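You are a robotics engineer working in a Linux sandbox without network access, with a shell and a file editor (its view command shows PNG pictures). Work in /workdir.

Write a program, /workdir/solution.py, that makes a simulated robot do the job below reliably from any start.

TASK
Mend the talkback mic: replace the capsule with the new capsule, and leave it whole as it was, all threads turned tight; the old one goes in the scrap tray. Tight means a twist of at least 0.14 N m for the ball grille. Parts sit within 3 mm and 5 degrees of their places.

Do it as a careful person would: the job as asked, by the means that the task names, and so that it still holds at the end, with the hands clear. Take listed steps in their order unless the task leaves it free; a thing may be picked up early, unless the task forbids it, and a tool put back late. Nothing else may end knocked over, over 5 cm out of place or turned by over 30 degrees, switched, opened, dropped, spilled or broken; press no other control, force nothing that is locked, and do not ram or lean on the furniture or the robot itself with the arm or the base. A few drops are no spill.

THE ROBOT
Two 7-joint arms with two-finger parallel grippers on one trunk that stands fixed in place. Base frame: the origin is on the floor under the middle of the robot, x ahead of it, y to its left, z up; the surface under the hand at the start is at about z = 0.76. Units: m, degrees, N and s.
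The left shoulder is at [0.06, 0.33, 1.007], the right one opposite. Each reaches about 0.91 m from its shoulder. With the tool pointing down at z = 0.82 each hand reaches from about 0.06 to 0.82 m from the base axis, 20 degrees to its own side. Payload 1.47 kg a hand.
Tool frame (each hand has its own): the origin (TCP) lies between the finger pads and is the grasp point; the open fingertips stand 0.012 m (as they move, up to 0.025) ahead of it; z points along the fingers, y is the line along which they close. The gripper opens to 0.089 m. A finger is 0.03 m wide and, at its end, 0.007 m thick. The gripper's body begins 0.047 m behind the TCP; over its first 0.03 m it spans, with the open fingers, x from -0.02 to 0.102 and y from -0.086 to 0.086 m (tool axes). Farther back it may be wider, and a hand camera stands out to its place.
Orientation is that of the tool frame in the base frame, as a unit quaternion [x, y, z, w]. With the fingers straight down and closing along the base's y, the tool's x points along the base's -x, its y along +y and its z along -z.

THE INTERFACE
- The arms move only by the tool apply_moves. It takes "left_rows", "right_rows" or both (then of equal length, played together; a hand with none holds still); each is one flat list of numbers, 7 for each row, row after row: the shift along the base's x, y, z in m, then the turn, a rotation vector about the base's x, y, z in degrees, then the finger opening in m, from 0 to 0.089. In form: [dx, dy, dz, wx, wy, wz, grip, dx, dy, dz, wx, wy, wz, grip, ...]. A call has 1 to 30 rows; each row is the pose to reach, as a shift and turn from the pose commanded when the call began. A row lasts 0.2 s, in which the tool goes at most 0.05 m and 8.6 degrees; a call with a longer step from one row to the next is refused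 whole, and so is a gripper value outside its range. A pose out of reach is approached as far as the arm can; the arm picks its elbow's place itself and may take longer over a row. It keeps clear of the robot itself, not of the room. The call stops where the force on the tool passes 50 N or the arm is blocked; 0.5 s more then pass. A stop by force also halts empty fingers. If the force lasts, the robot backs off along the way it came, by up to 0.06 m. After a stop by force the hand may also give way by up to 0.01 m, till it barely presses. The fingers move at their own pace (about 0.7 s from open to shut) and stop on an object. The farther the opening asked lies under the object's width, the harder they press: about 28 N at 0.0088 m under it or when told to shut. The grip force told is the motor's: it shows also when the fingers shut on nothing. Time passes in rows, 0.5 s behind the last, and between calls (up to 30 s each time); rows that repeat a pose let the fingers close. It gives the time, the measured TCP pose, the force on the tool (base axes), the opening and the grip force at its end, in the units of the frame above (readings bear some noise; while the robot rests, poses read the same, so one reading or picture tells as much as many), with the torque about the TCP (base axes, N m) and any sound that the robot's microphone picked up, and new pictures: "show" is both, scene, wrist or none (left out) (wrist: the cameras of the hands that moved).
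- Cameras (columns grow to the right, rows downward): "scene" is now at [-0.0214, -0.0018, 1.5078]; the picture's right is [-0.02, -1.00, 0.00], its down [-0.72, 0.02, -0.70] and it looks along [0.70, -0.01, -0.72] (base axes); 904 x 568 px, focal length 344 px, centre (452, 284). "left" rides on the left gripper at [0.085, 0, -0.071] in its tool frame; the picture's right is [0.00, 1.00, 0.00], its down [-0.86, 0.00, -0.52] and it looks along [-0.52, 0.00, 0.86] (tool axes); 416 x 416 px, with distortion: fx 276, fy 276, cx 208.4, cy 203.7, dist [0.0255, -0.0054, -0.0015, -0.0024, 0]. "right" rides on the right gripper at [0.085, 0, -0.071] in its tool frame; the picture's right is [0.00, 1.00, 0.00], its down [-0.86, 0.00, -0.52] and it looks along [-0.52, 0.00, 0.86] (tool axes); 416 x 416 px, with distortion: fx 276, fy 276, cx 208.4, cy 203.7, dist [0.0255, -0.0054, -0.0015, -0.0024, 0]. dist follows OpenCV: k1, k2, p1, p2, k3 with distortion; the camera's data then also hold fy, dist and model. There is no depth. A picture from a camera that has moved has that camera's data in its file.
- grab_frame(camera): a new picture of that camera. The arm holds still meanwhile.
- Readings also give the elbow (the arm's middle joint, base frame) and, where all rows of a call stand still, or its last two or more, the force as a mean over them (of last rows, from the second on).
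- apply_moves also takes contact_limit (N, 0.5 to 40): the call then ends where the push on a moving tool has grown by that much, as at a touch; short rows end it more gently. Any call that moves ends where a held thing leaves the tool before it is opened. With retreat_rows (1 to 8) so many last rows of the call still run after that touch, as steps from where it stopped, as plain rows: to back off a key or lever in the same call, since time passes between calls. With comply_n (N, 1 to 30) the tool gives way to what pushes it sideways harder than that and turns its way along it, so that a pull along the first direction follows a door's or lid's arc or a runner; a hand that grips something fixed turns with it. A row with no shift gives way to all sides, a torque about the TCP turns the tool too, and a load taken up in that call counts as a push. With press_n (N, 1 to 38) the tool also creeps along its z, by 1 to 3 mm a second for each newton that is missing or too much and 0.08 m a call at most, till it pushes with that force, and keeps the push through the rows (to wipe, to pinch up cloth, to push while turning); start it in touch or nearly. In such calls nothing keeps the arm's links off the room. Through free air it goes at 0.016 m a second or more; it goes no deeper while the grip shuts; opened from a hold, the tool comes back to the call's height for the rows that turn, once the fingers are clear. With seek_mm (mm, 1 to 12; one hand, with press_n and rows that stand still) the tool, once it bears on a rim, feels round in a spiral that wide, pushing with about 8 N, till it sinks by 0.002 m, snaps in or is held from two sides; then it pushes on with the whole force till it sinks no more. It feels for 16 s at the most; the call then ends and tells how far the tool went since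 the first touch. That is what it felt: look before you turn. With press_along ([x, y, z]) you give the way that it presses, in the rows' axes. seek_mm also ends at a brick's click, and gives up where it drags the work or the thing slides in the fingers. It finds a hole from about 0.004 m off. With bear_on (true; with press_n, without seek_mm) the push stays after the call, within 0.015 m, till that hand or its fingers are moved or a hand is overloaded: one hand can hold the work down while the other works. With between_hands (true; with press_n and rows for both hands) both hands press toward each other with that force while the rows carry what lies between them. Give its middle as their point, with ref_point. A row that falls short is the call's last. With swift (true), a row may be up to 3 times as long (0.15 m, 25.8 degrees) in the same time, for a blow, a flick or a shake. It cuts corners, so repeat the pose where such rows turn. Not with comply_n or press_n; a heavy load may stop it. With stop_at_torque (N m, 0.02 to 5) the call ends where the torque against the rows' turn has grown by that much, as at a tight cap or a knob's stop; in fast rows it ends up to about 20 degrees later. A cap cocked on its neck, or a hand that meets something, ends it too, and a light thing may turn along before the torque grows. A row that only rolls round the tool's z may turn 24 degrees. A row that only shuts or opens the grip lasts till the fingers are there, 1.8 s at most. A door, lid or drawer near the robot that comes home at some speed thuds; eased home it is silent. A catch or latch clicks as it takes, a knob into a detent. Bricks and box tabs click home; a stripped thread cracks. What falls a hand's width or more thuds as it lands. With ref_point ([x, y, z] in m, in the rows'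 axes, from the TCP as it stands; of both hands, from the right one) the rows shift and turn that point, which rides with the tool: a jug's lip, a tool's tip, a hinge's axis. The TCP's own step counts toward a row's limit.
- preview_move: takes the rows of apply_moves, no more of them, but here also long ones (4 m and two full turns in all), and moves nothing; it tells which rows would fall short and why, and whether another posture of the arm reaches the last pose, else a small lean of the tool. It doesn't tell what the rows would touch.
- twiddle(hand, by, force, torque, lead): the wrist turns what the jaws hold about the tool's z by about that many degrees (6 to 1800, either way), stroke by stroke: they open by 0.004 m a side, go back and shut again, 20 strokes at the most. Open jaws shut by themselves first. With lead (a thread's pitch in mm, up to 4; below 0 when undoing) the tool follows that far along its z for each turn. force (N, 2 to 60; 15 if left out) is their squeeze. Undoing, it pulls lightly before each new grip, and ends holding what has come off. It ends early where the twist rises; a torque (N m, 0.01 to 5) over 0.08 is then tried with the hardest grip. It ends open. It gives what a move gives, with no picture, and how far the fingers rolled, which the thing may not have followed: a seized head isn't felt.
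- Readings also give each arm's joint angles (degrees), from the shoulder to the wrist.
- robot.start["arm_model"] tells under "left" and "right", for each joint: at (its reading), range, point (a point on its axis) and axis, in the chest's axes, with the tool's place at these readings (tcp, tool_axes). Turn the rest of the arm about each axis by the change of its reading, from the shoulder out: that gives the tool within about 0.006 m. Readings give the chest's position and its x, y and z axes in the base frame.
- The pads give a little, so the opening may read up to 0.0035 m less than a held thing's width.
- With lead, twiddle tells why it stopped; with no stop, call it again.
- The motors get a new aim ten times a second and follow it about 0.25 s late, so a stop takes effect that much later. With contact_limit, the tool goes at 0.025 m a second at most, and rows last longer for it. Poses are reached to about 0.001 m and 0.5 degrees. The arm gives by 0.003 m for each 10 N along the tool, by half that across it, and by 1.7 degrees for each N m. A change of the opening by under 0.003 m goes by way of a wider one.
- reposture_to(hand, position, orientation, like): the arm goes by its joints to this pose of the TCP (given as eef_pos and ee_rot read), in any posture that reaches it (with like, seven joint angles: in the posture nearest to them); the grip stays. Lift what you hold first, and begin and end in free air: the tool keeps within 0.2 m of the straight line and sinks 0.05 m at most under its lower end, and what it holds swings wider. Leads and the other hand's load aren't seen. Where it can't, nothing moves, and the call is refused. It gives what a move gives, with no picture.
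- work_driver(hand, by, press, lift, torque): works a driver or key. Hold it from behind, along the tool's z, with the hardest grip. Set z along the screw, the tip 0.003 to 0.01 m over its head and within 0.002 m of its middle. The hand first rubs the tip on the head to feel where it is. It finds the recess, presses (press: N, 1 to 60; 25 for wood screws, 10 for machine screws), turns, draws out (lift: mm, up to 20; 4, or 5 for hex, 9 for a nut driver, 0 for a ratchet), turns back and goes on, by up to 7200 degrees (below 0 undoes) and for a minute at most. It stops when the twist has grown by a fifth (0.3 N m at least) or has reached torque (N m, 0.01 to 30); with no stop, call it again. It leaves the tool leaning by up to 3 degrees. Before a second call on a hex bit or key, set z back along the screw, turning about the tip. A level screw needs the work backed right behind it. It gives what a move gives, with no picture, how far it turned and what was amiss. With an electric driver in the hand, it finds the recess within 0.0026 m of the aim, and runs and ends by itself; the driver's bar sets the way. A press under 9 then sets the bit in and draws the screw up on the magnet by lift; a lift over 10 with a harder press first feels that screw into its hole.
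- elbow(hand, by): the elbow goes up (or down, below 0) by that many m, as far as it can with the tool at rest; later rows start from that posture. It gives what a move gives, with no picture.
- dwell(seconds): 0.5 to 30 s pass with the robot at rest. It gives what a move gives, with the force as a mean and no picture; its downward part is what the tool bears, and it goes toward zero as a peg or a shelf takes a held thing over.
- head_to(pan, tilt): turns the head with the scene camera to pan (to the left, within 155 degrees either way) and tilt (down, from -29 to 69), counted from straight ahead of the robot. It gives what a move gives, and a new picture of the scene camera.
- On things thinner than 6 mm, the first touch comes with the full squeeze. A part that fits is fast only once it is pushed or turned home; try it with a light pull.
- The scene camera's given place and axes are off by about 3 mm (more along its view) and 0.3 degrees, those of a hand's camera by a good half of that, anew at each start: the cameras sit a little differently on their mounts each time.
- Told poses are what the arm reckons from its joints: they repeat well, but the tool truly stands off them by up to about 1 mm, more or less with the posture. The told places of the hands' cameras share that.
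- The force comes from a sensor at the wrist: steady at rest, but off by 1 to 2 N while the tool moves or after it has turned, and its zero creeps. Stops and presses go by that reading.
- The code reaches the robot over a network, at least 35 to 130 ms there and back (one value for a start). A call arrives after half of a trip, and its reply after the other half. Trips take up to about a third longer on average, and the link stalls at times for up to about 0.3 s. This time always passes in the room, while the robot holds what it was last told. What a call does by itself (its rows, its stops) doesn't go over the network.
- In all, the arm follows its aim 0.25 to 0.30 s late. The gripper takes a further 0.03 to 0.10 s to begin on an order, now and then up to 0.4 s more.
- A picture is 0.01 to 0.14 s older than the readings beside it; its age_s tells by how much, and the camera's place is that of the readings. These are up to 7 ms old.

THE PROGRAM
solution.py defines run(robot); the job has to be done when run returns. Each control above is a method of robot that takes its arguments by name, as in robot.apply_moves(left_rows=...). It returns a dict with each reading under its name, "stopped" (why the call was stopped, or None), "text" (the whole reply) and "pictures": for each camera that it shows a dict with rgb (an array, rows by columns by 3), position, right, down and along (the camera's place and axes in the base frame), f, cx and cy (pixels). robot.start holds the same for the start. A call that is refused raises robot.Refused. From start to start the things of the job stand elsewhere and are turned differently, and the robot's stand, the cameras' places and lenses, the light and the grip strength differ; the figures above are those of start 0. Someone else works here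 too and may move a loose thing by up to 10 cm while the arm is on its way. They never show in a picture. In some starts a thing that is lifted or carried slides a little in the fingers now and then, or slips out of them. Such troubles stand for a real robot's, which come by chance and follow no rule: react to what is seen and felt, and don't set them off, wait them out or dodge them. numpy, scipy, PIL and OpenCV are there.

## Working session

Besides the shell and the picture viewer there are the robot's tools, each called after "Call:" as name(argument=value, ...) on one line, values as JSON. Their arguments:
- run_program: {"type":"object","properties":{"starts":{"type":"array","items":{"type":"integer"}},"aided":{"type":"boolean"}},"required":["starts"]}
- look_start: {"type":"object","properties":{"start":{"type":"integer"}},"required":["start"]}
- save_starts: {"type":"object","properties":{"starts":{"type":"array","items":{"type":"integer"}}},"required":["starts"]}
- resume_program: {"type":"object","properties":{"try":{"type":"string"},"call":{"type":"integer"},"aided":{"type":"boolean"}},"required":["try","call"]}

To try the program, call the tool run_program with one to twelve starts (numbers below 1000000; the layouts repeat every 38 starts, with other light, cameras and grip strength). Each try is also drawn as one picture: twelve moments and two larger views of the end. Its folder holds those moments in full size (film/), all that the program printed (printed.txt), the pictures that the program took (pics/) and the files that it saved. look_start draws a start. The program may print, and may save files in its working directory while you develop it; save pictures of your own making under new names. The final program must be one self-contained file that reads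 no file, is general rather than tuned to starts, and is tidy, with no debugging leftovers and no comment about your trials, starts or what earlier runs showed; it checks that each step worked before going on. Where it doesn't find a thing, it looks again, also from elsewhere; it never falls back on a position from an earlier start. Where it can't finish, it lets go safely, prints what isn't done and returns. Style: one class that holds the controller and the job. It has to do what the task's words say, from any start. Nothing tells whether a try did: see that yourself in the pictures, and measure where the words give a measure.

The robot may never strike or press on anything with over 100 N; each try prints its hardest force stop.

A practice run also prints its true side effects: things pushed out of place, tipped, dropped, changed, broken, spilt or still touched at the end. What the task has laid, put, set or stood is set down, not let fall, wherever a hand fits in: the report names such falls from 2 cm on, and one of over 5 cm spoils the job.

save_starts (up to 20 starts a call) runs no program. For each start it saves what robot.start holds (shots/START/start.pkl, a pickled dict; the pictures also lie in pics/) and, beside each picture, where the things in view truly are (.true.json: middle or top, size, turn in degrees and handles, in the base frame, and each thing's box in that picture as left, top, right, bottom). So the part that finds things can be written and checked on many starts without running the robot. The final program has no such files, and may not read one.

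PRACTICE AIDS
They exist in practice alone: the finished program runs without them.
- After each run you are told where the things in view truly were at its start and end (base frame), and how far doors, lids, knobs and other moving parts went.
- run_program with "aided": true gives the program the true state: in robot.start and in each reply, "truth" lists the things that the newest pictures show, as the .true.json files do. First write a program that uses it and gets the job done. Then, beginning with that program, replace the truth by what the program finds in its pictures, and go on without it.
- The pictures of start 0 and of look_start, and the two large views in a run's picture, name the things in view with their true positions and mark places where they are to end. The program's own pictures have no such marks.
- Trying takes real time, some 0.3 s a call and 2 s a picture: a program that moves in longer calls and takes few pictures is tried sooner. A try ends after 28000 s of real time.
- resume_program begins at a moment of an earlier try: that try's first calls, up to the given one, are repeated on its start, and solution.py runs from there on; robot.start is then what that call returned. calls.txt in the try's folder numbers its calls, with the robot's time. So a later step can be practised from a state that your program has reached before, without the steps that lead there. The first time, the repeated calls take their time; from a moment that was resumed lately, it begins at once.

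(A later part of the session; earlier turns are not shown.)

```bash
cd /workdir && ls && wc -l src/* && cat runs/017_start3/log.txt | cut -c1-260 | head -330
```

```text
__pycache__
base.py
col.py
e1.py
e10.py
e11.py
e2.py
e3.py
e4.py
e5.py
e6.py
e7.py
e8.py
e9.py
geo.py
geo2.pkl
geo2.py
kin.py
lg.py
lib.py
mk.sh
mont.py
ov.py
pics
runs
shots
show.py
solution.py
src
start0
t1.py
t2.py
t3.py
tab.py
v
vis0.py
   22 src/00_head.py
  127 src/10_geom.py
   43 src/15_hand.py
   68 src/20_cam.py
   28 src/22_colour.py
   69 src/25_lathe.py
   28 src/30_parts.py
  201 src/35_find.py
   50 src/40_grips.py
  644 src/50_class.py
   32 src/dev.py
   31 src/dev2.py
   38 src/x1.py
 1381 total
   >> next_step
   >> survey
#1 apply_moves {'left_rows': 28} t=6.2 p=[0.2795, 0.3602, 1.0803] F=[0.7, 0.7, -0.3] T=[-0.1, 0.1, 0.0] w=0.0887 g=0.1 J=[0, -51, -4, 138, -3, 93, 2] 
#2 apply_moves {'right_rows': 29} t=12.6 p=[0.2998, -0.4202, 1.0801] F=[5.9, 2.2, 1.1] T=[-0.33, 0.89, -0.02] w=0.0887 g=0.0 J=[8, -47, -18, 134, -13, 91, 11] 
#3 head_to {'pan': 0, 'tilt': 48} t=13.7 p=[0.2999, -0.42, 1.0798] F=[5.9, 2.3, 1.1] T=[-0.34, 0.88, -0.03] w=0.0887 g=0.0 J=[8, -47, -18, 134, -13, 91, 11] 
   >> inspect_mic
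#4 apply_moves {'right_rows': 21} t=18.8 p=[0.555, -0.0823, 0.9384] F=[2.3, 0.7, 0.6] T=[-0.11, 0.34, 0.01] w=0.0887 g=0.1 J=[-2, 3, 28, 132, -4, 15, 154] 
#5 pic 1 right inspect_mic new capsule:[0.696, -0.123, 0.775]/35.0/0 ball grille:[0.585, -0.08, 0.874]/-90.0/0 talkback microphone:[0.585, -0.08, 0.808]/-90.0/0
   mic True c=[ 0.586  -0.0789  0.7602] a=[0. 0. 1.] s=0.77 e=0.87 grille c=[ 0.5841 -0.0804  0.8752] a=[0.03  0.025 0.999] s=0.77 e=0.90
#6 pic 2 right survey new capsule:[0.696, -0.123, 0.775]/35.0/0 ball grille:[0.585, -0.08, 0.874]/-90.0/0 talkback microphone:[0.585, -0.08, 0.808]/-90.0/0
   mount [ 0.1754  0.1003  1.4168 -0.0621 -0.1332  0.0689] c=[ 0.5848 -0.0799  0.7602] a=[0. 0. 1.] s=0.81 e=0.91 new c=[ 0.6976 -0.1216  0.7745] a=[-0.007 -0.017  1.   ] s=0.80 e=0.93
   >> inspect_mic
#7 apply_moves {'right_rows': 2} t=22.6 p=[0.5492, -0.0894, 0.9395] F=[2.2, 0.7, 0.7] T=[-0.11, 0.34, 0.02] w=0.0887 g=0.0 J=[-2, 1, 28, 134, -2, 15, 153] 
#8 pic 3 right inspect_mic new capsule:[0.696, -0.123, 0.775]/35.0/0 ball grille:[0.585, -0.08, 0.874]/-90.0/0 talkback microphone:[0.585, -0.08, 0.808]/-90.0/0
   mic True c=[ 0.5846 -0.08    0.7602] a=[0. 0. 1.] s=0.78 e=0.90 grille c=[ 0.5841 -0.0804  0.8745] a=[0.034 0.031 0.999] s=0.74 e=0.88
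   >> take_grille_off
   >> grip_on_mic:grille
#9 apply_moves {'right_rows': 27} t=29.2 p=[0.5846, -0.0799, 0.9435] F=[5.9, 2.0, 1.2] T=[-0.3, 0.9, -0.03] w=0.076 g=0.1 J=[-7, 27, 40, 91, -19, 68, 12] 
#10 pic 4 right grip_on_mic:grille new capsule:[0.696, -0.123, 0.775]/35.0/0 ball grille:[0.585, -0.08, 0.874]/-90.0/0 talkback microphone:[0.585, -0.08, 0.808]/-90.0/0
#11 apply_moves {'right_rows': 3} t=30.5 p=[0.5851, -0.0813, 0.9145] F=[5.8, 2.0, 1.2] T=[-0.3, 0.86, -0.01] w=0.076 g=0.0 J=[-6, 29, 39, 94, -20, 64, 13] 
#12 apply_moves {'right_rows': 9, 'contact_limit': 5} t=32.9 p=[0.5859, -0.0807, 0.8792] F=[0.2, 0.0, -0.1] T=[0.0, 0.03, 0.0] w=0.076 g=0.0 J=[-6, 32, 38, 96, -22, 60, 14] 
#13 pic 5 right grip_on_mic:grille new capsule:[0.696, -0.123, 0.775]/35.0/0 ball grille:[0.585, -0.08, 0.874]/-90.0/0 talkback microphone:[0.585, -0.08, 0.808]/-90.0/0
#14 apply_moves {'right_rows': 4} t=34.5 p=[0.5858, -0.0804, 0.8797] F=[0.11, 0.12, 0.02] T=[-0.02, 0.05, -0.02] w=0.0521 g=27.8 J=[-5, 32, 38, 96, -22, 60, 13] 
#15 apply_moves {'right_rows': 4, 'press_n': 10} t=35.9 p=[0.5858, -0.0803, 0.8796] F=[-4.3, -2.82, 9.3] T=[-0.02, 0.09, -0.06] w=0.0521 g=27.5 J=[-5, 31, 38, 96, -22, 60, 14] 
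#16 apply_moves {'right_rows': 23, 'press_n': 10} t=41.0 p=[0.5856, -0.0797, 0.8789] F=[-8.1, -2.9, 10.4] T=[0.06, -0.2, -0.03] w=0.0521 g=27.6 J=[-12, 35, 47, 95, -29, 62, -42] 
#17 apply_moves {'right_rows': 4} t=43.0 p=[0.5855, -0.0797, 0.8789] F=[-1.16, -0.67, -0.15] T=[0.11, -0.15, 0.0] w=0.0701 g=0.1 J=[-12, 35, 47, 95, -28, 62, -42] 
#18 apply_moves {'right_rows': 2} t=44.0 p=[0.5869, -0.0808, 0.8724] F=[-1.3, -0.4, -0.3] T=[0.06, -0.19, 0.0] w=0.0701 g=0.0 J=[-12, 36, 47, 96, -29, 61, -42] 
#19 twiddle {'hand': 'right', 'by': -720, 'force': 20, 'torque': 0.5, 'lead': -1.0} t=107.3 p=[0.5856, -0.0799, 0.8746] F=[-1.23, -0.39, -0.5] T=[0.04, -0.19, 0.0] w=0.0648 g=0.0 J=[2, 30, 28, 96, -16, 59, -50] ['fingers rolled: -720.0', 'strokes: 6']
#20 twiddle {'hand': 'right', 'by': -720, 'force': 20, 'torque': 0.5, 'lead': -1.0} t=128.8 p=[0.5854, -0.0814, 0.8804] F=[-7.5, -3.1, -1.9] T=[0.47, -1.11, 0.01] w=0.0521 g=27.9 J=[-13, 36, 49, 95, -30, 63, -172] ['fingers rolled: -310.0', 'strokes: 3', 'stop
#21 apply_moves {'right_rows': 7} t=130.7 p=[0.5857, -0.0807, 0.9252] F=[-7.6, -3.2, -2.0] T=[0.47, -1.13, 0.02] w=0.0521 g=27.9 J=[-14, 33, 50, 92, -27, 69, -173] 
#22 pic 6 right look_at_held new capsule:[0.696, -0.123, 0.775]/35.0/0 ball grille:[0.586, -0.08, 0.927]/-79.0/0 capsule:[0.585, -0.08, 0.863]/-90.0/0 talkback microphone:[0.585, -0.08, 0.808]/-90.0/0
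   held c=[-0.    -0.     0.005] a=[ 0.  0. -1.] s=0.00 e=0.00 room c=[ 0.5857 -0.0808  0.9202] a=[-0.001  0.01   1.   ] s=0.00 e=0.00
   >> put_down
#23 apply_moves {'right_rows': 29} t=137.5 p=[0.4249, -0.0798, 0.8678] F=[0.0, -0.2, -0.5] T=[0.04, 0.01, -0.01] w=0.0521 g=28.0 J=[-3, 4, 37, 131, -3, 46, 2] 
#24 apply_moves {'right_rows': 3} t=138.7 p=[0.4243, -0.0802, 0.8162] F=[0.0, -0.1, -0.4] T=[0.0, 0.0, -0.01] w=0.0521 g=27.5 J=[-1, 11, 35, 134, -10, 38, 8] 
#25 apply_moves {'right_rows': 10, 'contact_limit': 4} t=141.3 p=[0.4247, -0.0802, 0.7839] F=[-0.2, -0.4, 0.8] T=[0.01, 0.0, 0.0] w=0.0521 g=27.2 J=[-1, 16, 35, 134, -17, 34, 12] ["stopped in row 10 (right hand): the force on the tool changed by as much as was
#26 apply_moves {'right_rows': 4} t=142.9 p=[0.4247, -0.0801, 0.7839] F=[-0.06, -0.15, 0.19] T=[0.0, -0.02, -0.01] w=0.0676 g=0.1 J=[-1, 16, 35, 134, -17, 34, 12] 
#27 apply_moves {'right_rows': 4} t=144.2 p=[0.4245, -0.0798, 0.8336] F=[0.1, -0.1, -0.3] T=[0.01, 0.03, -0.01] w=0.0676 g=0.0 J=[-4, 8, 39, 133, -8, 41, 6] 
   >> next_step
   >> inspect_mic
#28 apply_moves {'right_rows': 8} t=146.4 p=[0.5723, -0.0871, 0.9458] F=[-0.1, 0.2, -0.3] T=[-0.03, -0.01, 0.0] w=0.0676 g=0.2 J=[-2, 22, 32, 95, -13, 66, 8] 
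#29 pic 7 right inspect_mic new capsule:[0.696, -0.123, 0.775]/35.0/0 ball grille:[0.424, -0.08, 0.786]/100.0/0 capsule:[0.585, -0.08, 0.863]/-90.0/0 talkback microphone:[0.585, -0.08, 0.808]/-90.0/0
   mic True c=[ 0.5858 -0.0804  0.7601] a=[0. 0. 1.] s=0.82 e=0.92 old c=[ 0.5855 -0.0807  0.8619] a=[0.038 0.02  0.999] s=0.72 e=0.99
   >> pull_old_capsule
   >> grip_on_mic:old
#30 apply_moves {'right_rows': 2} t=147.9 p=[0.5859, -0.0801, 0.9225] F=[-0.1, -0.1, -0.1] T=[0.03, 0.0, -0.01] w=0.0496 g=0.1 J=[0, 27, 31, 93, -15, 65, 10] 
#31 pic 8 right grip_on_mic:old new capsule:[0.696, -0.123, 0.775]/35.0/0 ball grille:[0.424, -0.08, 0.786]/100.0/0 capsule:[0.585, -0.08, 0.863]/-90.0/0 talkback microphone:[0.585, -0.08, 0.808]/-90.0/0
#32 apply_moves {'right_rows': 2} t=149.0 p=[0.586, -0.0812, 0.9197] F=[0.2, 0.2, -0.2] T=[-0.03, 0.03, 0.01] w=0.0496 g=0.1 J=[0, 27, 31, 93, -15, 64, 9] 
#33 apply_moves {'right_rows': 9, 'contact_limit': 5} t=151.5 p=[0.5862, -0.08, 0.8829] F=[0.0, -0.2, 0.0] T=[0.03, -0.02, -0.01] w=0.0496 g=0.0 J=[1, 29, 30, 96, -17, 59, 11] 
#34 pic 9 right grip_on_mic:old new capsule:[0.696, -0.123, 0.775]/35.0/0 ball grille:[0.424, -0.08, 0.786]/100.0/0 capsule:[0.585, -0.08, 0.863]/-90.0/0 talkback microphone:[0.585, -0.08, 0.808]/-90.0/0
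#35 apply_moves {'right_rows': 2} t=152.6 p=[0.5859, -0.0809, 0.883] F=[0.0, -0.2, 0.0] T=[0.03, 0.0, -0.01] w=0.0496 g=0.1 J=[0, 29, 30, 96, -16, 59, 10] 
#36 apply_moves {'right_rows': 4} t=154.4 p=[0.5856, -0.0807, 0.8839] F=[-0.43, 0.61, 0.32] T=[0.02, -0.01, -0.01] w=0.026 g=27.5 J=[0, 29, 30, 96, -16, 60, 10] ['heard: pop']
#37 apply_moves {'right_rows': 12} t=157.3 p=[0.5856, -0.0806, 0.9134] F=[-0.2, -0.2, 0.1] T=[0.02, -0.03, 0.0] w=0.026 g=27.9 J=[0, 27, 30, 94, -15, 63, 10] 
   >> find_tray
#38 apply_moves {'right_rows': 9} t=159.8 p=[0.5714, 0.145, 0.9299] F=[-0.3, -0.4, -0.2] T=[0.06, -0.04, 0.0] w=0.026 g=28.1 J=[33, 59, 30, 37, -25, 88, 8] 
#39 pic 10 right find_tray new capsule:[0.696, -0.123, 0.775]/35.0/0 ball grille:[0.424, -0.08, 0.786]/100.0/0 capsule:[0.571, 0.145, 0.908]/-73.0/0 talkback microphone:[0.585, -0.08, 0.808]/-90.0/0
   >> put_down
#40 apply_moves {'right_rows': 5} t=161.4 p=[0.574, 0.1415, 0.8268] F=[-0.2, -0.4, -0.3] T=[0.06, -0.02, 0.0] w=0.026 g=27.3 J=[29, 60, 29, 53, -26, 72, 10] 
#41 apply_moves {'right_rows': 10, 'contact_limit': 4} t=163.7 p=[0.574, 0.142, 0.8013] F=[-0.1, 0.0, 0.8] T=[-0.04, 0.01, 0.01] w=0.026 g=27.6 J=[29, 62, 28, 54, -26, 69, 10] ["stopped in row 9 (right hand): the force on the tool changed by as much as was ask
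#42 apply_moves {'right_rows': 4} t=165.3 p=[0.574, 0.142, 0.8013] F=[0.06, 0.17, 0.28] T=[-0.03, 0.01, 0.01] w=0.0415 g=0.1 J=[29, 62, 28, 54, -26, 69, 10] 
#43 apply_moves {'right_rows': 4} t=166.6 p=[0.5742, 0.1417, 0.851] F=[-0.1, 0.2, -0.2] T=[-0.03, -0.01, -0.01] w=0.0415 g=0.1 J=[30, 59, 28, 51, -25, 75, 9] 
   >> old_capsule_is_in_tray
   >> find_tray
#44 apply_moves {'right_rows': 5} t=168.3 p=[0.5314, 0.1038, 0.9205] F=[-1.1, -0.4, 0.5] T=[0.05, -0.15, -0.02] w=0.0415 g=0.0 J=[14, 29, 34, 96, -22, 46, 14] 
#45 pic 11 right find_tray new capsule:[0.696, -0.123, 0.775]/35.0/0 ball grille:[0.424, -0.08, 0.786]/100.0/0 capsule:[0.573, 0.142, 0.779]/-73.0/0 talkback microphone:[0.585, -0.08, 0.808]/-90.0/0
   in tray True
   >> next_step
   >> inspect_mic
#46 apply_moves {'right_rows': 8} t=170.6 p=[0.5723, -0.0871, 0.9448] F=[0.0, 0.5, 0.2] T=[-0.08, 0.0, 0.0] w=0.0415 g=0.0 J=[0, 22, 30, 95, -12, 66, 8] 
#47 pic 12 right inspect_mic new capsule:[0.696, -0.123, 0.775]/35.0/0 ball grille:[0.424, -0.08, 0.786]/100.0/0 talkback microphone:[0.585, -0.08, 0.808]/-90.0/0
   mic True c=[ 0.5858 -0.0806  0.7598] a=[0. 0. 1.] s=0.86 e=0.92 None None
   >> fit_new_capsule
   >> locate:new
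#48 apply_moves {'right_rows': 6} t=172.9 p=[0.6829, -0.1263, 0.8544] F=[0.3, 0.2, 0.3] T=[-0.04, 0.05, 0.0] w=0.0415 g=0.1 J=[3, 46, 24, 73, -18, 65, 10] 
#49 pic 13 right locate:new new capsule:[0.696, -0.123, 0.775]/35.0/0 ball grille:[0.424, -0.08, 0.786]/100.0/0 talkback microphone:[0.585, -0.08, 0.808]/-90.0/0
#50 apply_moves {'right_rows': 14} t=176.6 p=[0.6915, -0.1092, 0.8513] F=[-1.0, -0.4, -0.2] T=[0.07, -0.14, 0.01] w=0.0415 g=0.0 J=[14, 47, 8, 68, -6, 66, 94] 
#51 pic 14 right locate:new new capsule:[0.696, -0.123, 0.775]/35.0/0 ball grille:[0.424, -0.08, 0.786]/100.0/0 capsule:[0.573, 0.142, 0.779]/-73.0/0 talkback microphone:[0.585, -0.08, 0.808]/-90.0/0
   locate c=[ 0.6962 -0.1233  0.7753] a=[ 0.013 -0.02   1.   ] s=0.85 e=0.95
   >> pick:new
#52 apply_moves {'right_rows': 14} t=180.5 p=[0.6961, -0.1236, 0.8468] F=[0.2, 0.4, 0.1] T=[-0.05, 0.03, -0.01] w=0.0484 g=0.1 J=[5, 49, 22, 68, -18, 66, 12] 
#53 pic 15 right look_again:new new capsule:[0.696, -0.123, 0.775]/35.0/0 ball grille:[0.424, -0.08, 0.786]/100.0/0 talkback microphone:[0.585, -0.08, 0.808]/-90.0/0
   look_again c=[ 0.6968 -0.1234  0.7755] a=[ 0.015 -0.015  1.   ] s=0.84 e=0.93
#54 apply_moves {'right_rows': 2} t=181.6 p=[0.6964, -0.1233, 0.8365] F=[0.0, 0.2, 0.1] T=[-0.04, 0.01, 0.01] w=0.0484 g=0.0 J=[5, 50, 22, 68, -18, 65, 12] 
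#55 apply_moves {'right_rows': 10, 'contact_limit': 5} t=184.1 p=[0.6977, -0.1237, 0.7965] F=[0.2, 0.0, 0.0] T=[0.0, 0.02, 0.0] w=0.0484 g=0.1 J=[5, 53, 21, 69, -19, 61, 12] 
#56 pic 16 right look_again:new new capsule:[0.696, -0.123, 0.775]/35.0/0 ball grille:[0.424, -0.08, 0.786]/100.0/0 talkback microphone:[0.585, -0.08, 0.808]/-90.0/0
   look_again c=[ 0.6967 -0.1236  0.7753] a=[ 0.014 -0.009  1.   ] s=0.72 e=0.93
#57 apply_moves {'right_rows': 2} t=185.2 p=[0.6959, -0.1235, 0.7962] F=[0.3, -0.2, 0.0] T=[0.03, 0.04, -0.01] w=0.0484 g=0.1 J=[5, 52, 21, 70, -19, 61, 12] 
#58 apply_moves {'right_rows': 4} t=186.9 p=[0.6958, -0.1236, 0.7961] F=[0.26, 0.0, -0.09] T=[-0.01, 0.06, 0.0] w=0.026 g=28.5 J=[5, 52, 21, 71, -19, 60, 12] 
#59 apply_moves {'right_rows': 5} t=188.5 p=[0.6958, -0.1228, 0.8264] F=[0.1, -0.1, -0.2] T=[0.01, 0.02, 0.0] w=0.026 g=28.3 J=[4, 50, 23, 69, -20, 64, 12] 
   >> insert_held_capsule
   >> inspect_mic
#60 apply_moves {'right_rows': 7} t=190.6 p=[0.5724, -0.088, 0.9449] F=[0.3, -0.1, -0.3] T=[0.01, 0.04, 0.0] w=0.026 g=27.6 J=[-1, 22, 31, 95, -12, 66, 8] 
#61 pic 17 right inspect_mic new capsule:[0.573, -0.087, 0.924]/45.0/1 ball grille:[0.424, -0.08, 0.786]/100.0/0 talkback microphone:[0.585, -0.08, 0.808]/-90.0/0
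   mic True c=[ 0.5857 -0.0807  0.7598] a=[0. 0. 1.] s=0.87 e=0.92 None None
#62 pic 18 right look_at_held new capsule:[0.573, -0.087, 0.924]/45.0/1 ball grille:[0.424, -0.08, 0.786]/100.0/0 talkback microphone:[0.585, -0.08, 0.808]/-90.0/0
   held c=[0.0021 0.0003 0.0197] a=[ 0.038  0.013 -0.999] s=0.00 e=0.00 room c=[ 0.5744 -0.0874  0.9252] a=[0.041 0.003 0.999] s=0.00 e=0.00
#63 apply_moves {'right_rows': 3} t=192.4 p=[0.5828, -0.0811, 0.9069] F=[0.0, -0.2, 0.1] T=[0.03, -0.01, 0.0] w=0.026 g=28.0 J=[1, 25, 30, 98, -15, 59, 10] 
#64 pic 19 right look_at_held new capsule:[0.584, -0.08, 0.886]/46.0/2 ball grille:[0.424, -0.08, 0.786]/100.0/0 talkback microphone:[0.585, -0.08, 0.808]/-90.0/0
   held c=[0.0021 0.0004 0.0197] a=[ 0.042  0.014 -0.999] s=0.00 e=0.00 room c=[ 0.5855 -0.0805  0.8873] a=[0.009 0.004 1.   ] s=0.00 e=0.00
#65 apply_moves {'right_rows': 2} t=193.6 p=[0.5827, -0.0813, 0.9072] F=[-0.2, -0.1, -0.1] T=[0.01, -0.03, -0.01] w=0.026 g=27.6 J=[0, 25, 30, 99, -15, 58, 10] 
#66 apply_moves {'right_rows': 3} t=194.8 p=[0.5834, -0.0817, 0.8953] F=[-0.2, -0.1, 0.0] T=[0.01, -0.02, 0.0] w=0.026 g=27.9 J=[1, 26, 29, 99, -16, 57, 10] 
#67 apply_moves {'right_rows': 2} t=195.7 p=[0.5822, -0.0815, 0.8958] F=[0.0, -0.1, -0.2] T=[0.01, -0.01, -0.01] w=0.026 g=27.7 J=[0, 25, 30, 100, -16, 56, 10] 
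#68 apply_moves {'right_rows': 6, 'contact_limit': 4} t=197.6 p=[0.5835, -0.0812, 0.883] F=[2.2, 1.2, -0.1] T=[-0.02, 0.02, 0.02] w=0.026 g=27.8 J=[1, 26, 29, 100, -16, 55, 10] ['heard: snap', "stopped in row 6 (right hand): the force on the tool changed by as
#69 apply_moves {'right_rows': 5, 'press_n': 12, 'seek_mm': 5, 'press_along': [0, 0, -1]} t=205.9 p=[0.5815, -0.0838, 0.8838] F=[-0.74, -0.94, 7.43] T=[-0.05, -0.01, 0.03] w=0.026 g=27.9 J=[0, 25, 29, 103, -15, 52, 10] ['the right tool went since the first tou
#70 dwell {'seconds': 0.7} t=207.1 p=[0.5816, -0.0838, 0.8837] F=[3.09, 1.75, -0.8] T=[-0.06, -0.01, 0.02] w=0.026 g=28.2 J=[0, 25, 29, 103, -15, 52, 10] 
#71 apply_moves {'right_rows': 4} t=208.7 p=[0.5806, -0.0848, 0.885] F=[0.35, 0.24, -0.05] T=[0.02, -0.03, 0.01] w=0.0415 g=0.1 J=[0, 24, 29, 103, -15, 52, 10] 
#72 apply_moves {'right_rows': 4} t=210.0 p=[0.5771, -0.0862, 0.9347] F=[-0.4, 0.1, 0.1] T=[-0.02, -0.05, 0.0] w=0.0415 g=0.0 J=[-1, 20, 30, 101, -12, 58, 8] 
   >> next_step
   >> inspect_mic
#73 apply_moves {'right_rows': 2} t=211.1 p=[0.5717, -0.087, 0.9441] F=[0.2, 0.1, -0.5] T=[-0.01, 0.03, 0.0] w=0.0415 g=0.1 J=[0, 22, 30, 96, -12, 66, 8] 
#74 pic 20 right inspect_mic new capsule:[0.585, -0.081, 0.863]/45.0/0 ball grille:[0.424, -0.08, 0.786]/100.0/0 talkback microphone:[0.585, -0.081, 0.808]/-90.0/0
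   mic True c=[ 0.5859 -0.0811  0.7599] a=[0. 0. 1.] s=0.86 e=0.92 new c=[ 0.5864 -0.0809  0.864 ] a=[0.022 0.015 1.   ] s=0.72 e=0.92
   >> put_grille_on
   >> locate:grille
#75 apply_moves {'right_rows': 8} t=213.7 p=[0.413, -0.0889, 0.8592] F=[-0.2, 0.0, -0.1] T=[0.0, -0.03, 0.01] w=0.0415 g=0.1 J=[-1, 1, 35, 135, -1, 44, 1] 
#76 pic 21 right locate:grille new capsule:[0.585, -0.081, 0.863]/45.0/0 ball grille:[0.424, -0.08, 0.786]/100.0/0 talkback microphone:[0.585, -0.081, 0.808]/-90.0/0
#77 apply_moves {'right_rows': 14} t=217.3 p=[0.4163, -0.0674, 0.8663] F=[-0.5, -0.1, -0.1] T=[0.02, -0.08, 0.01] w=0.0415 g=0.0 J=[4, 3, 32, 132, -2, 45, 94] 
#78 pic 22 right locate:grille new capsule:[0.585, -0.081, 0.863]/45.0/0 ball grille:[0.424, -0.08, 0.786]/100.0/0 talkback microphone:[0.585, -0.081, 0.808]/-90.0/0
   locate c=[ 0.4237 -0.0807  0.7851] a=[0.003 0.023 1.   ] s=0.86 e=0.90
   >> pick:grille
#79 apply_moves {'right_rows': 14} t=221.1 p=[0.4241, -0.0812, 0.8402] F=[-0.1, 0.2, -0.1] T=[-0.02, -0.02, 0.01] w=0.0744 g=0.0 J=[0, 7, 35, 133, -6, 42, 9] 
#80 pic 23 right look_again:grille new capsule:[0.585, -0.081, 0.863]/45.0/0 ball grille:[0.424, -0.08, 0.786]/100.0/0 talkback microphone:[0.585, -0.081, 0.808]/-90.0/0
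   look_again c=[ 0.4246 -0.0806  0.7857] a=[0.005 0.021 1.   ] s=0.84 e=0.91
#81 apply_moves {'right_rows': 2} t=222.2 p=[0.4241, -0.0801, 0.8302] F=[-0.1, 0.2, 0.0] T=[-0.03, 0.0, 0.0] w=0.0744 g=0.1 J=[0, 8, 34, 134, -7, 40, 9] 
#82 apply_moves {'right_rows': 9, 'contact_limit': 5} t=224.5 p=[0.4243, -0.081, 0.7916] F=[0.2, -0.2, -0.1] T=[0.02, 0.02, 0.0] w=0.0744 g=0.2 J=[-2, 15, 36, 134, -15, 34, 16] 
#83 pic 24 right look_again:grille new capsule:[0.585, -0.081, 0.863]/45.0/0 ball grille:[0.424, -0.08, 0.786]/100.0/0 talkback microphone:[0.585, -0.081, 0.808]/-90.0/0
   look_again c=[ 0.425  -0.0801  0.7858] a=[-0.001  0.006  1.   ] s=0.72 e=0.89
#84 apply_moves {'right_rows': 2} t=225.6 p=[0.4256, -0.08, 0.7906] F=[0.3, -0.1, 0.0] T=[0.0, 0.04, 0.02] w=0.0744 g=0.1 J=[-1, 16, 35, 133, -16, 35, 16] 
#85 apply_moves {'right_rows': 4} t=227.4 p=[0.4255, -0.08, 0.7906] F=[0.17, -0.2, -0.07] T=[0.02, 0.01, 0.01] w=0.0515 g=27.6 J=[-1, 16, 35, 133, -16, 35, 16] 
#86 apply_moves {'right_rows': 5} t=228.9 p=[0.4255, -0.0797, 0.8202] F=[0.1, -0.4, -0.6] T=[0.06, 0.0, -0.01] w=0.0512 g=27.8 J=[-3, 11, 37, 133, -11, 40, 12] 
   >> inspect_mic
#87 apply_moves {'right_rows': 8} t=231.1 p=[0.5726, -0.0878, 0.9447] F=[0.2, -0.1, -0.4] T=[0.02, 0.02, 0.01] w=0.0512 g=27.4 J=[-2, 22, 32, 95, -13, 66, 8] 
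#88 pic 25 right inspect_mic new capsule:[0.585, -0.081, 0.863]/45.0/0 ball grille:[0.571, -0.088, 0.94]/96.0/1 talkback microphone:[0.585, -0.081, 0.808]/-90.0/0
   mic True c=[ 0.586  -0.0813  0.7599] a=[0. 0. 1.] s=0.85 e=0.91 new c=[ 0.5863 -0.0811  0.8632] a=[0.015 0.006 1.   ] s=0.71 e=0.92
#89 pic 26 right look_at_held new capsule:[0.585, -0.081, 0.863]/45.0/0 ball grille:[0.571, -0.088, 0.94]/96.0/1 talkback microphone:[0.585, -0.081, 0.808]/-90.0/0
   held c=[0.001  0.0003 0.0035] a=[ 0.06  -0.004 -0.998] s=0.00 e=0.00 room c=[ 0.5736 -0.0876  0.9412] a=[0.054 0.029 0.998] s=0.00 e=0.00
#90 apply_moves {'right_rows': 2} t=232.7 p=[0.5845, -0.0817, 0.9274] F=[0.2, -0.4, -0.2] T=[0.04, 0.0, 0.01] w=0.0512 g=27.8 J=[-2, 23, 32, 98, -14, 59, 9] 
#91 pic 27 right look_at_held new capsule:[0.585, -0.081, 0.863]/45.0/0 ball grille:[0.583, -0.082, 0.923]/95.0/4 talkback microphone:[0.585, -0.081, 0.808]/-90.0/0
   held c=[ 0.0012 -0.0001  0.0033] a=[ 0.061 -0.004 -0.998] s=0.00 e=0.00 room c=[ 0.5858 -0.081   0.9242] a=[-0.001 -0.004  1.   ] s=0.00 e=0.00
#92 apply_moves {'right_rows': 2} t=233.9 p=[0.5845, -0.0819, 0.9275] F=[0.1, -0.2, -0.3] T=[0.02, 0.02, 0.0] w=0.0512 g=28.3 J=[-2, 23, 32, 98, -14, 59, 9] 
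#93 apply_moves {'right_rows': 3} t=235.1 p=[0.5844, -0.0821, 0.9115] F=[0.0, -0.1, -0.3] T=[0.01, 0.0, 0.01] w=0.0512 g=28.0 J=[-1, 24, 31, 99, -15, 58, 10] 
#94 apply_moves {'right_rows': 2} t=236.1 p=[0.5854, -0.0818, 0.9115] F=[0.0, -0.1, -0.5] T=[0.01, -0.01, 0.02] w=0.0512 g=27.6 J=[-2, 24, 31, 99, -15, 57, 10] 
#95 apply_moves {'right_rows': 11, 'contact_limit': 4} t=238.6 p=[0.5861, -0.0808, 0.8825] F=[3.6, 2.0, -1.8] T=[0.09, -0.04, -0.04] w=0.0512 g=27.4 J=[-1, 27, 30, 101, -16, 53, 11] ["stopped in row 10 (right hand): the force on the tool changed by as much as 
#96 apply_moves {'right_rows': 4} t=240.9 p=[0.5865, -0.0804, 0.8823] F=[0.09, -0.15, 0.09] T=[0.03, -0.01, -0.01] w=0.0679 g=0.1 J=[-1, 27, 30, 101, -16, 53, 11] 
#97 apply_moves {'right_rows': 4} t=242.3 p=[0.5825, -0.0842, 0.9332] F=[0.3, 0.0, 0.4] T=[0.0, 0.05, -0.02] w=0.0679 g=0.1 J=[-2, 22, 32, 98, -13, 60, 9] 
   >> next_step
   >> inspect_mic
#98 apply_moves {'right_rows': 29} t=248.8 p=[0.5498, -0.0889, 0.9391] F=[-3.5, -1.5, -0.6] T=[0.22, -0.49, -0.01] w=0.0679 g=0.0 J=[6, 1, 20, 133, -2, 16, 152] 
#99 pic 28 right inspect_mic new capsule:[0.585, -0.081, 0.863]/45.0/0 ball grille:[0.585, -0.081, 0.877]/97.0/0 capsule:[0.573, 0.142, 0.779]/-73.0/0 talkback microphone:[0.585, -0.081, 0.808]/-90.0/0
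   mic True c=[ 0.5876 -0.0786  0.7603] a=[0. 0. 1.] s=0.72 e=0.81 grille c=[ 0.5851 -0.0803  0.877 ] a=[0.022 0.02  1.   ] s=0.75 e=0.90
   >> screw_grille_tight
   >> grip_on_mic:grille
#100 apply_moves {'right_rows': 27} t=255.3 p=[0.5879, -0.0789, 0.9436] F=[0.1, -0.1, -0.1] T=[0.01, 0.01, 0.0] w=0.076 g=0.0 J=[-2, 27, 35, 90, -16, 68, 10] 
#101 pic 29 right grip_on_mic:grille new capsule:[0.585, -0.081, 0.863]/45.0/0 ball grille:[0.585, -0.081, 0.877]/97.0/0 talkback microphone:[0.585, -0.081, 0.808]/-90.0/0
#102 apply_moves {'right_rows': 3} t=256.6 p=[0.5854, -0.082, 0.9148] F=[0.2, 0.2, 0.2] T=[-0.04, 0.04, -0.01] w=0.076 g=0.0 J=[-2, 28, 34, 94, -17, 64, 11] 
#103 apply_moves {'right_rows': 9, 'contact_limit': 5} t=259.0 p=[0.5859, -0.0808, 0.8791] F=[0.3, -0.1, -0.5] T=[0.03, 0.03, 0.02] w=0.076 g=0.0 J=[-2, 30, 33, 96, -18, 59, 11] 
#104 pic 30 right grip_on_mic:grille new capsule:[0.585, -0.081, 0.863]/45.0/0 ball grille:[0.585, -0.081, 0.877]/97.0/0 talkback microphone:[0.585, -0.081, 0.808]/-90.0/0
#105 apply_moves {'right_rows': 4} t=260.9 p=[0.5859, -0.0809, 0.8794] F=[0.18, -0.2, -0.24] T=[0.03, 0.05, 0.01] w=0.0512 g=27.7 J=[-2, 30, 33, 96, -18, 59, 11] 
#106 twiddle {'hand': 'right', 'by': 720, 'force': 20, 'torque': 0.08, 'lead': 1.0} t=310.2 p=[0.5855, -0.0809, 0.8796] F=[-0.02, -0.04, -0.49] T=[0.01, 0.01, 0.01] w=0.0635 g=0.0 J=[11, 28, 17, 95, -8, 59, 5] ['fingers rolled: 720.0', 'strokes: 6']
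#107 twiddle {'hand': 'right', 'by': 720, 'force': 20, 'torque': 0.08, 'lead': 1.0} t=347.0 p=[0.5857, -0.08, 0.8797] F=[-0.15, -0.17, -0.3] T=[0.04, -0.03, 0.0] w=0.0744 g=0.2 J=[12, 28, 16, 96, -8, 59, -7] ['fingers rolled: 344.0', 'strokes: 5', 'stopped: th
#108 apply_moves {'right_rows': 2} t=348.0 p=[0.586, -0.0809, 0.8791] F=[0.0, -0.4, 0.1] T=[0.06, 0.01, 0.0] w=0.0744 g=0.0 J=[12, 27, 16, 97, -8, 57, -6] 
#109 apply_moves {'right_rows': 4} t=349.8 p=[0.5854, -0.0798, 0.8793] F=[-1.63, 0.84, 0.43] T=[0.05, 0.03, -0.04] w=0.0508 g=27.7 J=[12, 27, 16, 96, -8, 58, -6] 
#110 apply_moves {'right_rows': 4, 'press_n': 10} t=351.1 p=[0.5854, -0.0797, 0.8792] F=[-5.26, -0.66, 8.61] T=[0.02, 0.17, -0.06] w=0.0508 g=27.5 J=[12, 27, 16, 97, -8, 58, -6] 
#111 apply_moves {'right_rows': 23, 'press_n': 10, 'stop_at_torque': 0.22} t=356.3 p=[0.5878, -0.0804, 0.8727] F=[-0.7, 0.5, 8.8] T=[0.02, 0.02, 0.12] w=0.0515 g=27.8 J=[19, 27, 7, 97, -4, 56, 41] 
#112 apply_moves {'right_rows': 4} t=358.3 p=[0.5878, -0.0804, 0.8728] F=[0.04, 0.09, 0.07] T=[0.02, 0.02, 0.0] w=0.0704 g=0.1 J=[19, 27, 7, 97, -4, 56, 41] 
#113 apply_moves {'right_rows': 4} t=359.6 p=[0.5852, -0.0809, 0.9165] F=[0.2, 0.1, -0.1] T=[-0.01, 0.04, 0.0] w=0.0704 g=0.0 J=[19, 24, 7, 94, -3, 63, 41] 
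   !! MISHAP the grille isn't tight yet in screw_grille_tight
   >> recover
#114 apply_moves {'right_rows': 4} t=361.2 p=[0.5852, -0.0809, 0.9163] F=[0.19, -0.1, -0.15] T=[0.05, 0.02, 0.0] w=0.0865 g=0.0 J=[19, 24, 7, 94, -3, 63, 41] 
#115 apply_moves {'right_rows': 4} t=362.5 p=[0.5857, -0.0808, 0.9667] F=[0.1, 0.0, -0.1] T=[0.01, -0.01, -0.01] w=0.0865 g=0.0 J=[19, 22, 7, 88, -3, 70, 40] 
   >> next_step
   >> inspect_mic
#116 apply_moves {'right_rows': 22} t=367.6 p=[0.5502, -0.0893, 0.9387] F=[-3.7, -1.4, -0.6] T=[0.21, -0.52, -0.02] w=0.0865 g=0.1 J=[27, 1, -1, 133, -2, 16, 152] 
#117 pic 31 right inspect_mic new capsule:[0.586, -0.08, 0.863]/35.0/0 ball grille:[0.586, -0.08, 0.874]/85.0/0 capsule:[0.573, 0.142, 0.779]/-73.0/0 talkback microphone:[0.586, -0.08, 0.808]/-100.0/0
   mic True c=[ 0.5861 -0.0791  0.7604] a=[0. 0. 1.] s=0.80 e=0.91 grille c=[ 0.5857 -0.0795  0.8746] a=[0.033 0.025 0.999] s=0.74 e=0.89
   >> screw_grille_tight
   >> grip_on_mic:grille
#118 apply_moves {'right_rows': 27} t=374.1 p=[0.5862, -0.0791, 0.9444] F=[0.0, -0.2, -0.2] T=[0.02, 0.0, 0.0] w=0.0763 g=0.0 J=[16, 23, 12, 91, -6, 67, 4] 
#119 pic 32 right grip_on_mic:grille new capsule:[0.586, -0.08, 0.863]/35.0/0 ball grille:[0.586, -0.08, 0.874]/85.0/0 talkback microphone:[0.586, -0.08, 0.808]/-100.0/0
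#120 apply_moves {'right_rows': 3} t=375.4 p=[0.5869, -0.0806, 0.9138] F=[0.2, -0.2, -0.1] T=[0.03, 0.03, 0.0] w=0.0763 g=0.0 J=[16, 24, 12, 94, -6, 62, 4] 
#121 apply_moves {'right_rows': 8, 'contact_limit': 5} t=377.6 p=[0.5875, -0.0806, 0.8799] F=[-0.2, 0.2, 0.2] T=[-0.03, -0.02, 0.01] w=0.0763 g=0.0 J=[16, 27, 11, 96, -6, 58, 4] 
#122 pic 33 right grip_on_mic:grille new capsule:[0.586, -0.08, 0.863]/35.0/0 ball grille:[0.586, -0.08, 0.874]/85.0/0 talkback microphone:[0.586, -0.08, 0.808]/-100.0/0
#123 apply_moves {'right_rows': 2} t=378.7 p=[0.5876, -0.0787, 0.88] F=[-0.1, -0.2, -0.3] T=[0.04, -0.01, 0.01] w=0.0763 g=0.0 J=[16, 27, 11, 96, -6, 57, 4] 
#124 apply_moves {'right_rows': 4} t=380.5 p=[0.588, -0.0796, 0.88] F=[0.86, -1.2, 1.32] T=[-0.01, -0.02, -0.17] w=0.0524 g=28.1 J=[16, 27, 11, 96, -6, 57, 4] 
#125 twiddle {'hand': 'right', 'by': 720, 'force': 20, 'torque': 0.08, 'lead': 1.0} t=391.2 p=[0.5885, -0.0791, 0.8801] F=[-0.12, 0.18, 0.03] T=[-0.02, 0.0, 0.0] w=0.0651 g=0.1 J=[16, 27, 11, 96, -6, 58, 3] ['fingers rolled: 0.0', 'strokes: 2', 'stopped: the t
#126 apply_moves {'right_rows': 2} t=392.2 p=[0.5876, -0.0799, 0.8792] F=[-0.4, 0.0, -0.2] T=[0.0, -0.06, 0.01] w=0.0651 g=0.1 J=[16, 27, 11, 96, -6, 57, 3] 
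#127 apply_moves {'right_rows': 4} t=393.9 p=[0.5871, -0.0793, 0.8797] F=[-0.37, 0.18, -0.11] T=[0.01, -0.01, 0.01] w=0.0524 g=27.8 J=[16, 27, 11, 96, -6, 57, 3] 
#128 apply_moves {'right_rows': 4, 'press_n': 10} t=395.3 p=[0.5872, -0.0793, 0.8796] F=[-4.96, -2.4, 8.88] T=[-0.04, 0.08, 0.01] w=0.0524 g=27.6 J=[16, 27, 11, 96, -6, 57, 3] 
#129 apply_moves {'right_rows': 23, 'press_n': 10, 'stop_at_torque': 0.22} t=400.5 p=[0.5899, -0.0808, 0.8686] F=[-1.4, -2.9, 9.3] T=[-0.06, 0.05, 0.24] w=0.0505 g=23.5 J=[23, 28, 3, 97, -2, 56, 50] 
#130 apply_moves {'right_rows': 4} t=402.5 p=[0.5899, -0.0808, 0.8686] F=[-0.13, 0.0, -0.08] T=[0.01, -0.03, 0.0] w=0.0704 g=0.0 J=[23, 27, 3, 97, -2, 56, 50] 
#131 apply_moves {'right_rows': 4} t=403.9 p=[0.5871, -0.079, 0.9124] F=[-0.2, 0.0, -0.4] T=[0.0, -0.02, 0.0] w=0.0704 g=0.1 J=[23, 25, 3, 93, -1, 62, 50] 
   >> next_step
   >> inspect_mic
#132 apply_moves {'right_rows': 22} t=409.1 p=[0.5257, -0.0944, 0.9226] F=[-3.5, -1.1, -0.1] T=[0.13, -0.38, -0.06] w=0.0704 g=0.1 J=[-1, 0, 31, 149, 13, -15, 111] 
#133 pic 34 right inspect_mic new capsule:[0.585, -0.079, 0.863]/30.0/0 ball grille:[0.585, -0.079, 0.874]/80.0/0 capsule:[0.573, 0.142, 0.779]/-73.0/0 talkback microphone:[0.585, -0.079, 0.808]/-106.0/0
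   mic True c=[ 0.5851 -0.0794  0.7603] a=[0. 0. 1.] s=0.70 e=0.84 grille c=[ 0.585  -0.0796  0.8744] a=[0.006 0.004 1.   ] s=0.54 e=0.74
   >> old_capsule_is_in_tray
   >> find_tray
#134 apply_moves {'right_rows': 8} t=411.9 p=[0.4837, 0.0772, 0.8853] F=[-2.4, -1.0, -0.4] T=[0.14, -0.28, -0.09] w=0.0704 g=0.1 J=[28, 18, 24, 133, 39, -19, 84] 
#135 pic 35 right find_tray new capsule:[0.585, -0.079, 0.863]/30.0/0 ball grille:[0.585, -0.079, 0.874]/80.0/0 capsule:[0.573, 0.142, 0.779]/-73.0/0 talkback microphone:[0.585, -0.079, 0.808]/-106.0/0
   in tray True
#136 apply_moves {'right_rows': 20} t=416.6 p=[0.3001, -0.4204, 1.0804] F=[0.1, 0.0, -0.2] T=[0.01, 0.03, 0.0] w=0.0704 g=0.0 J=[18, -49, -23, 134, -17, 93, 16] 
   cpu 12.4293
```

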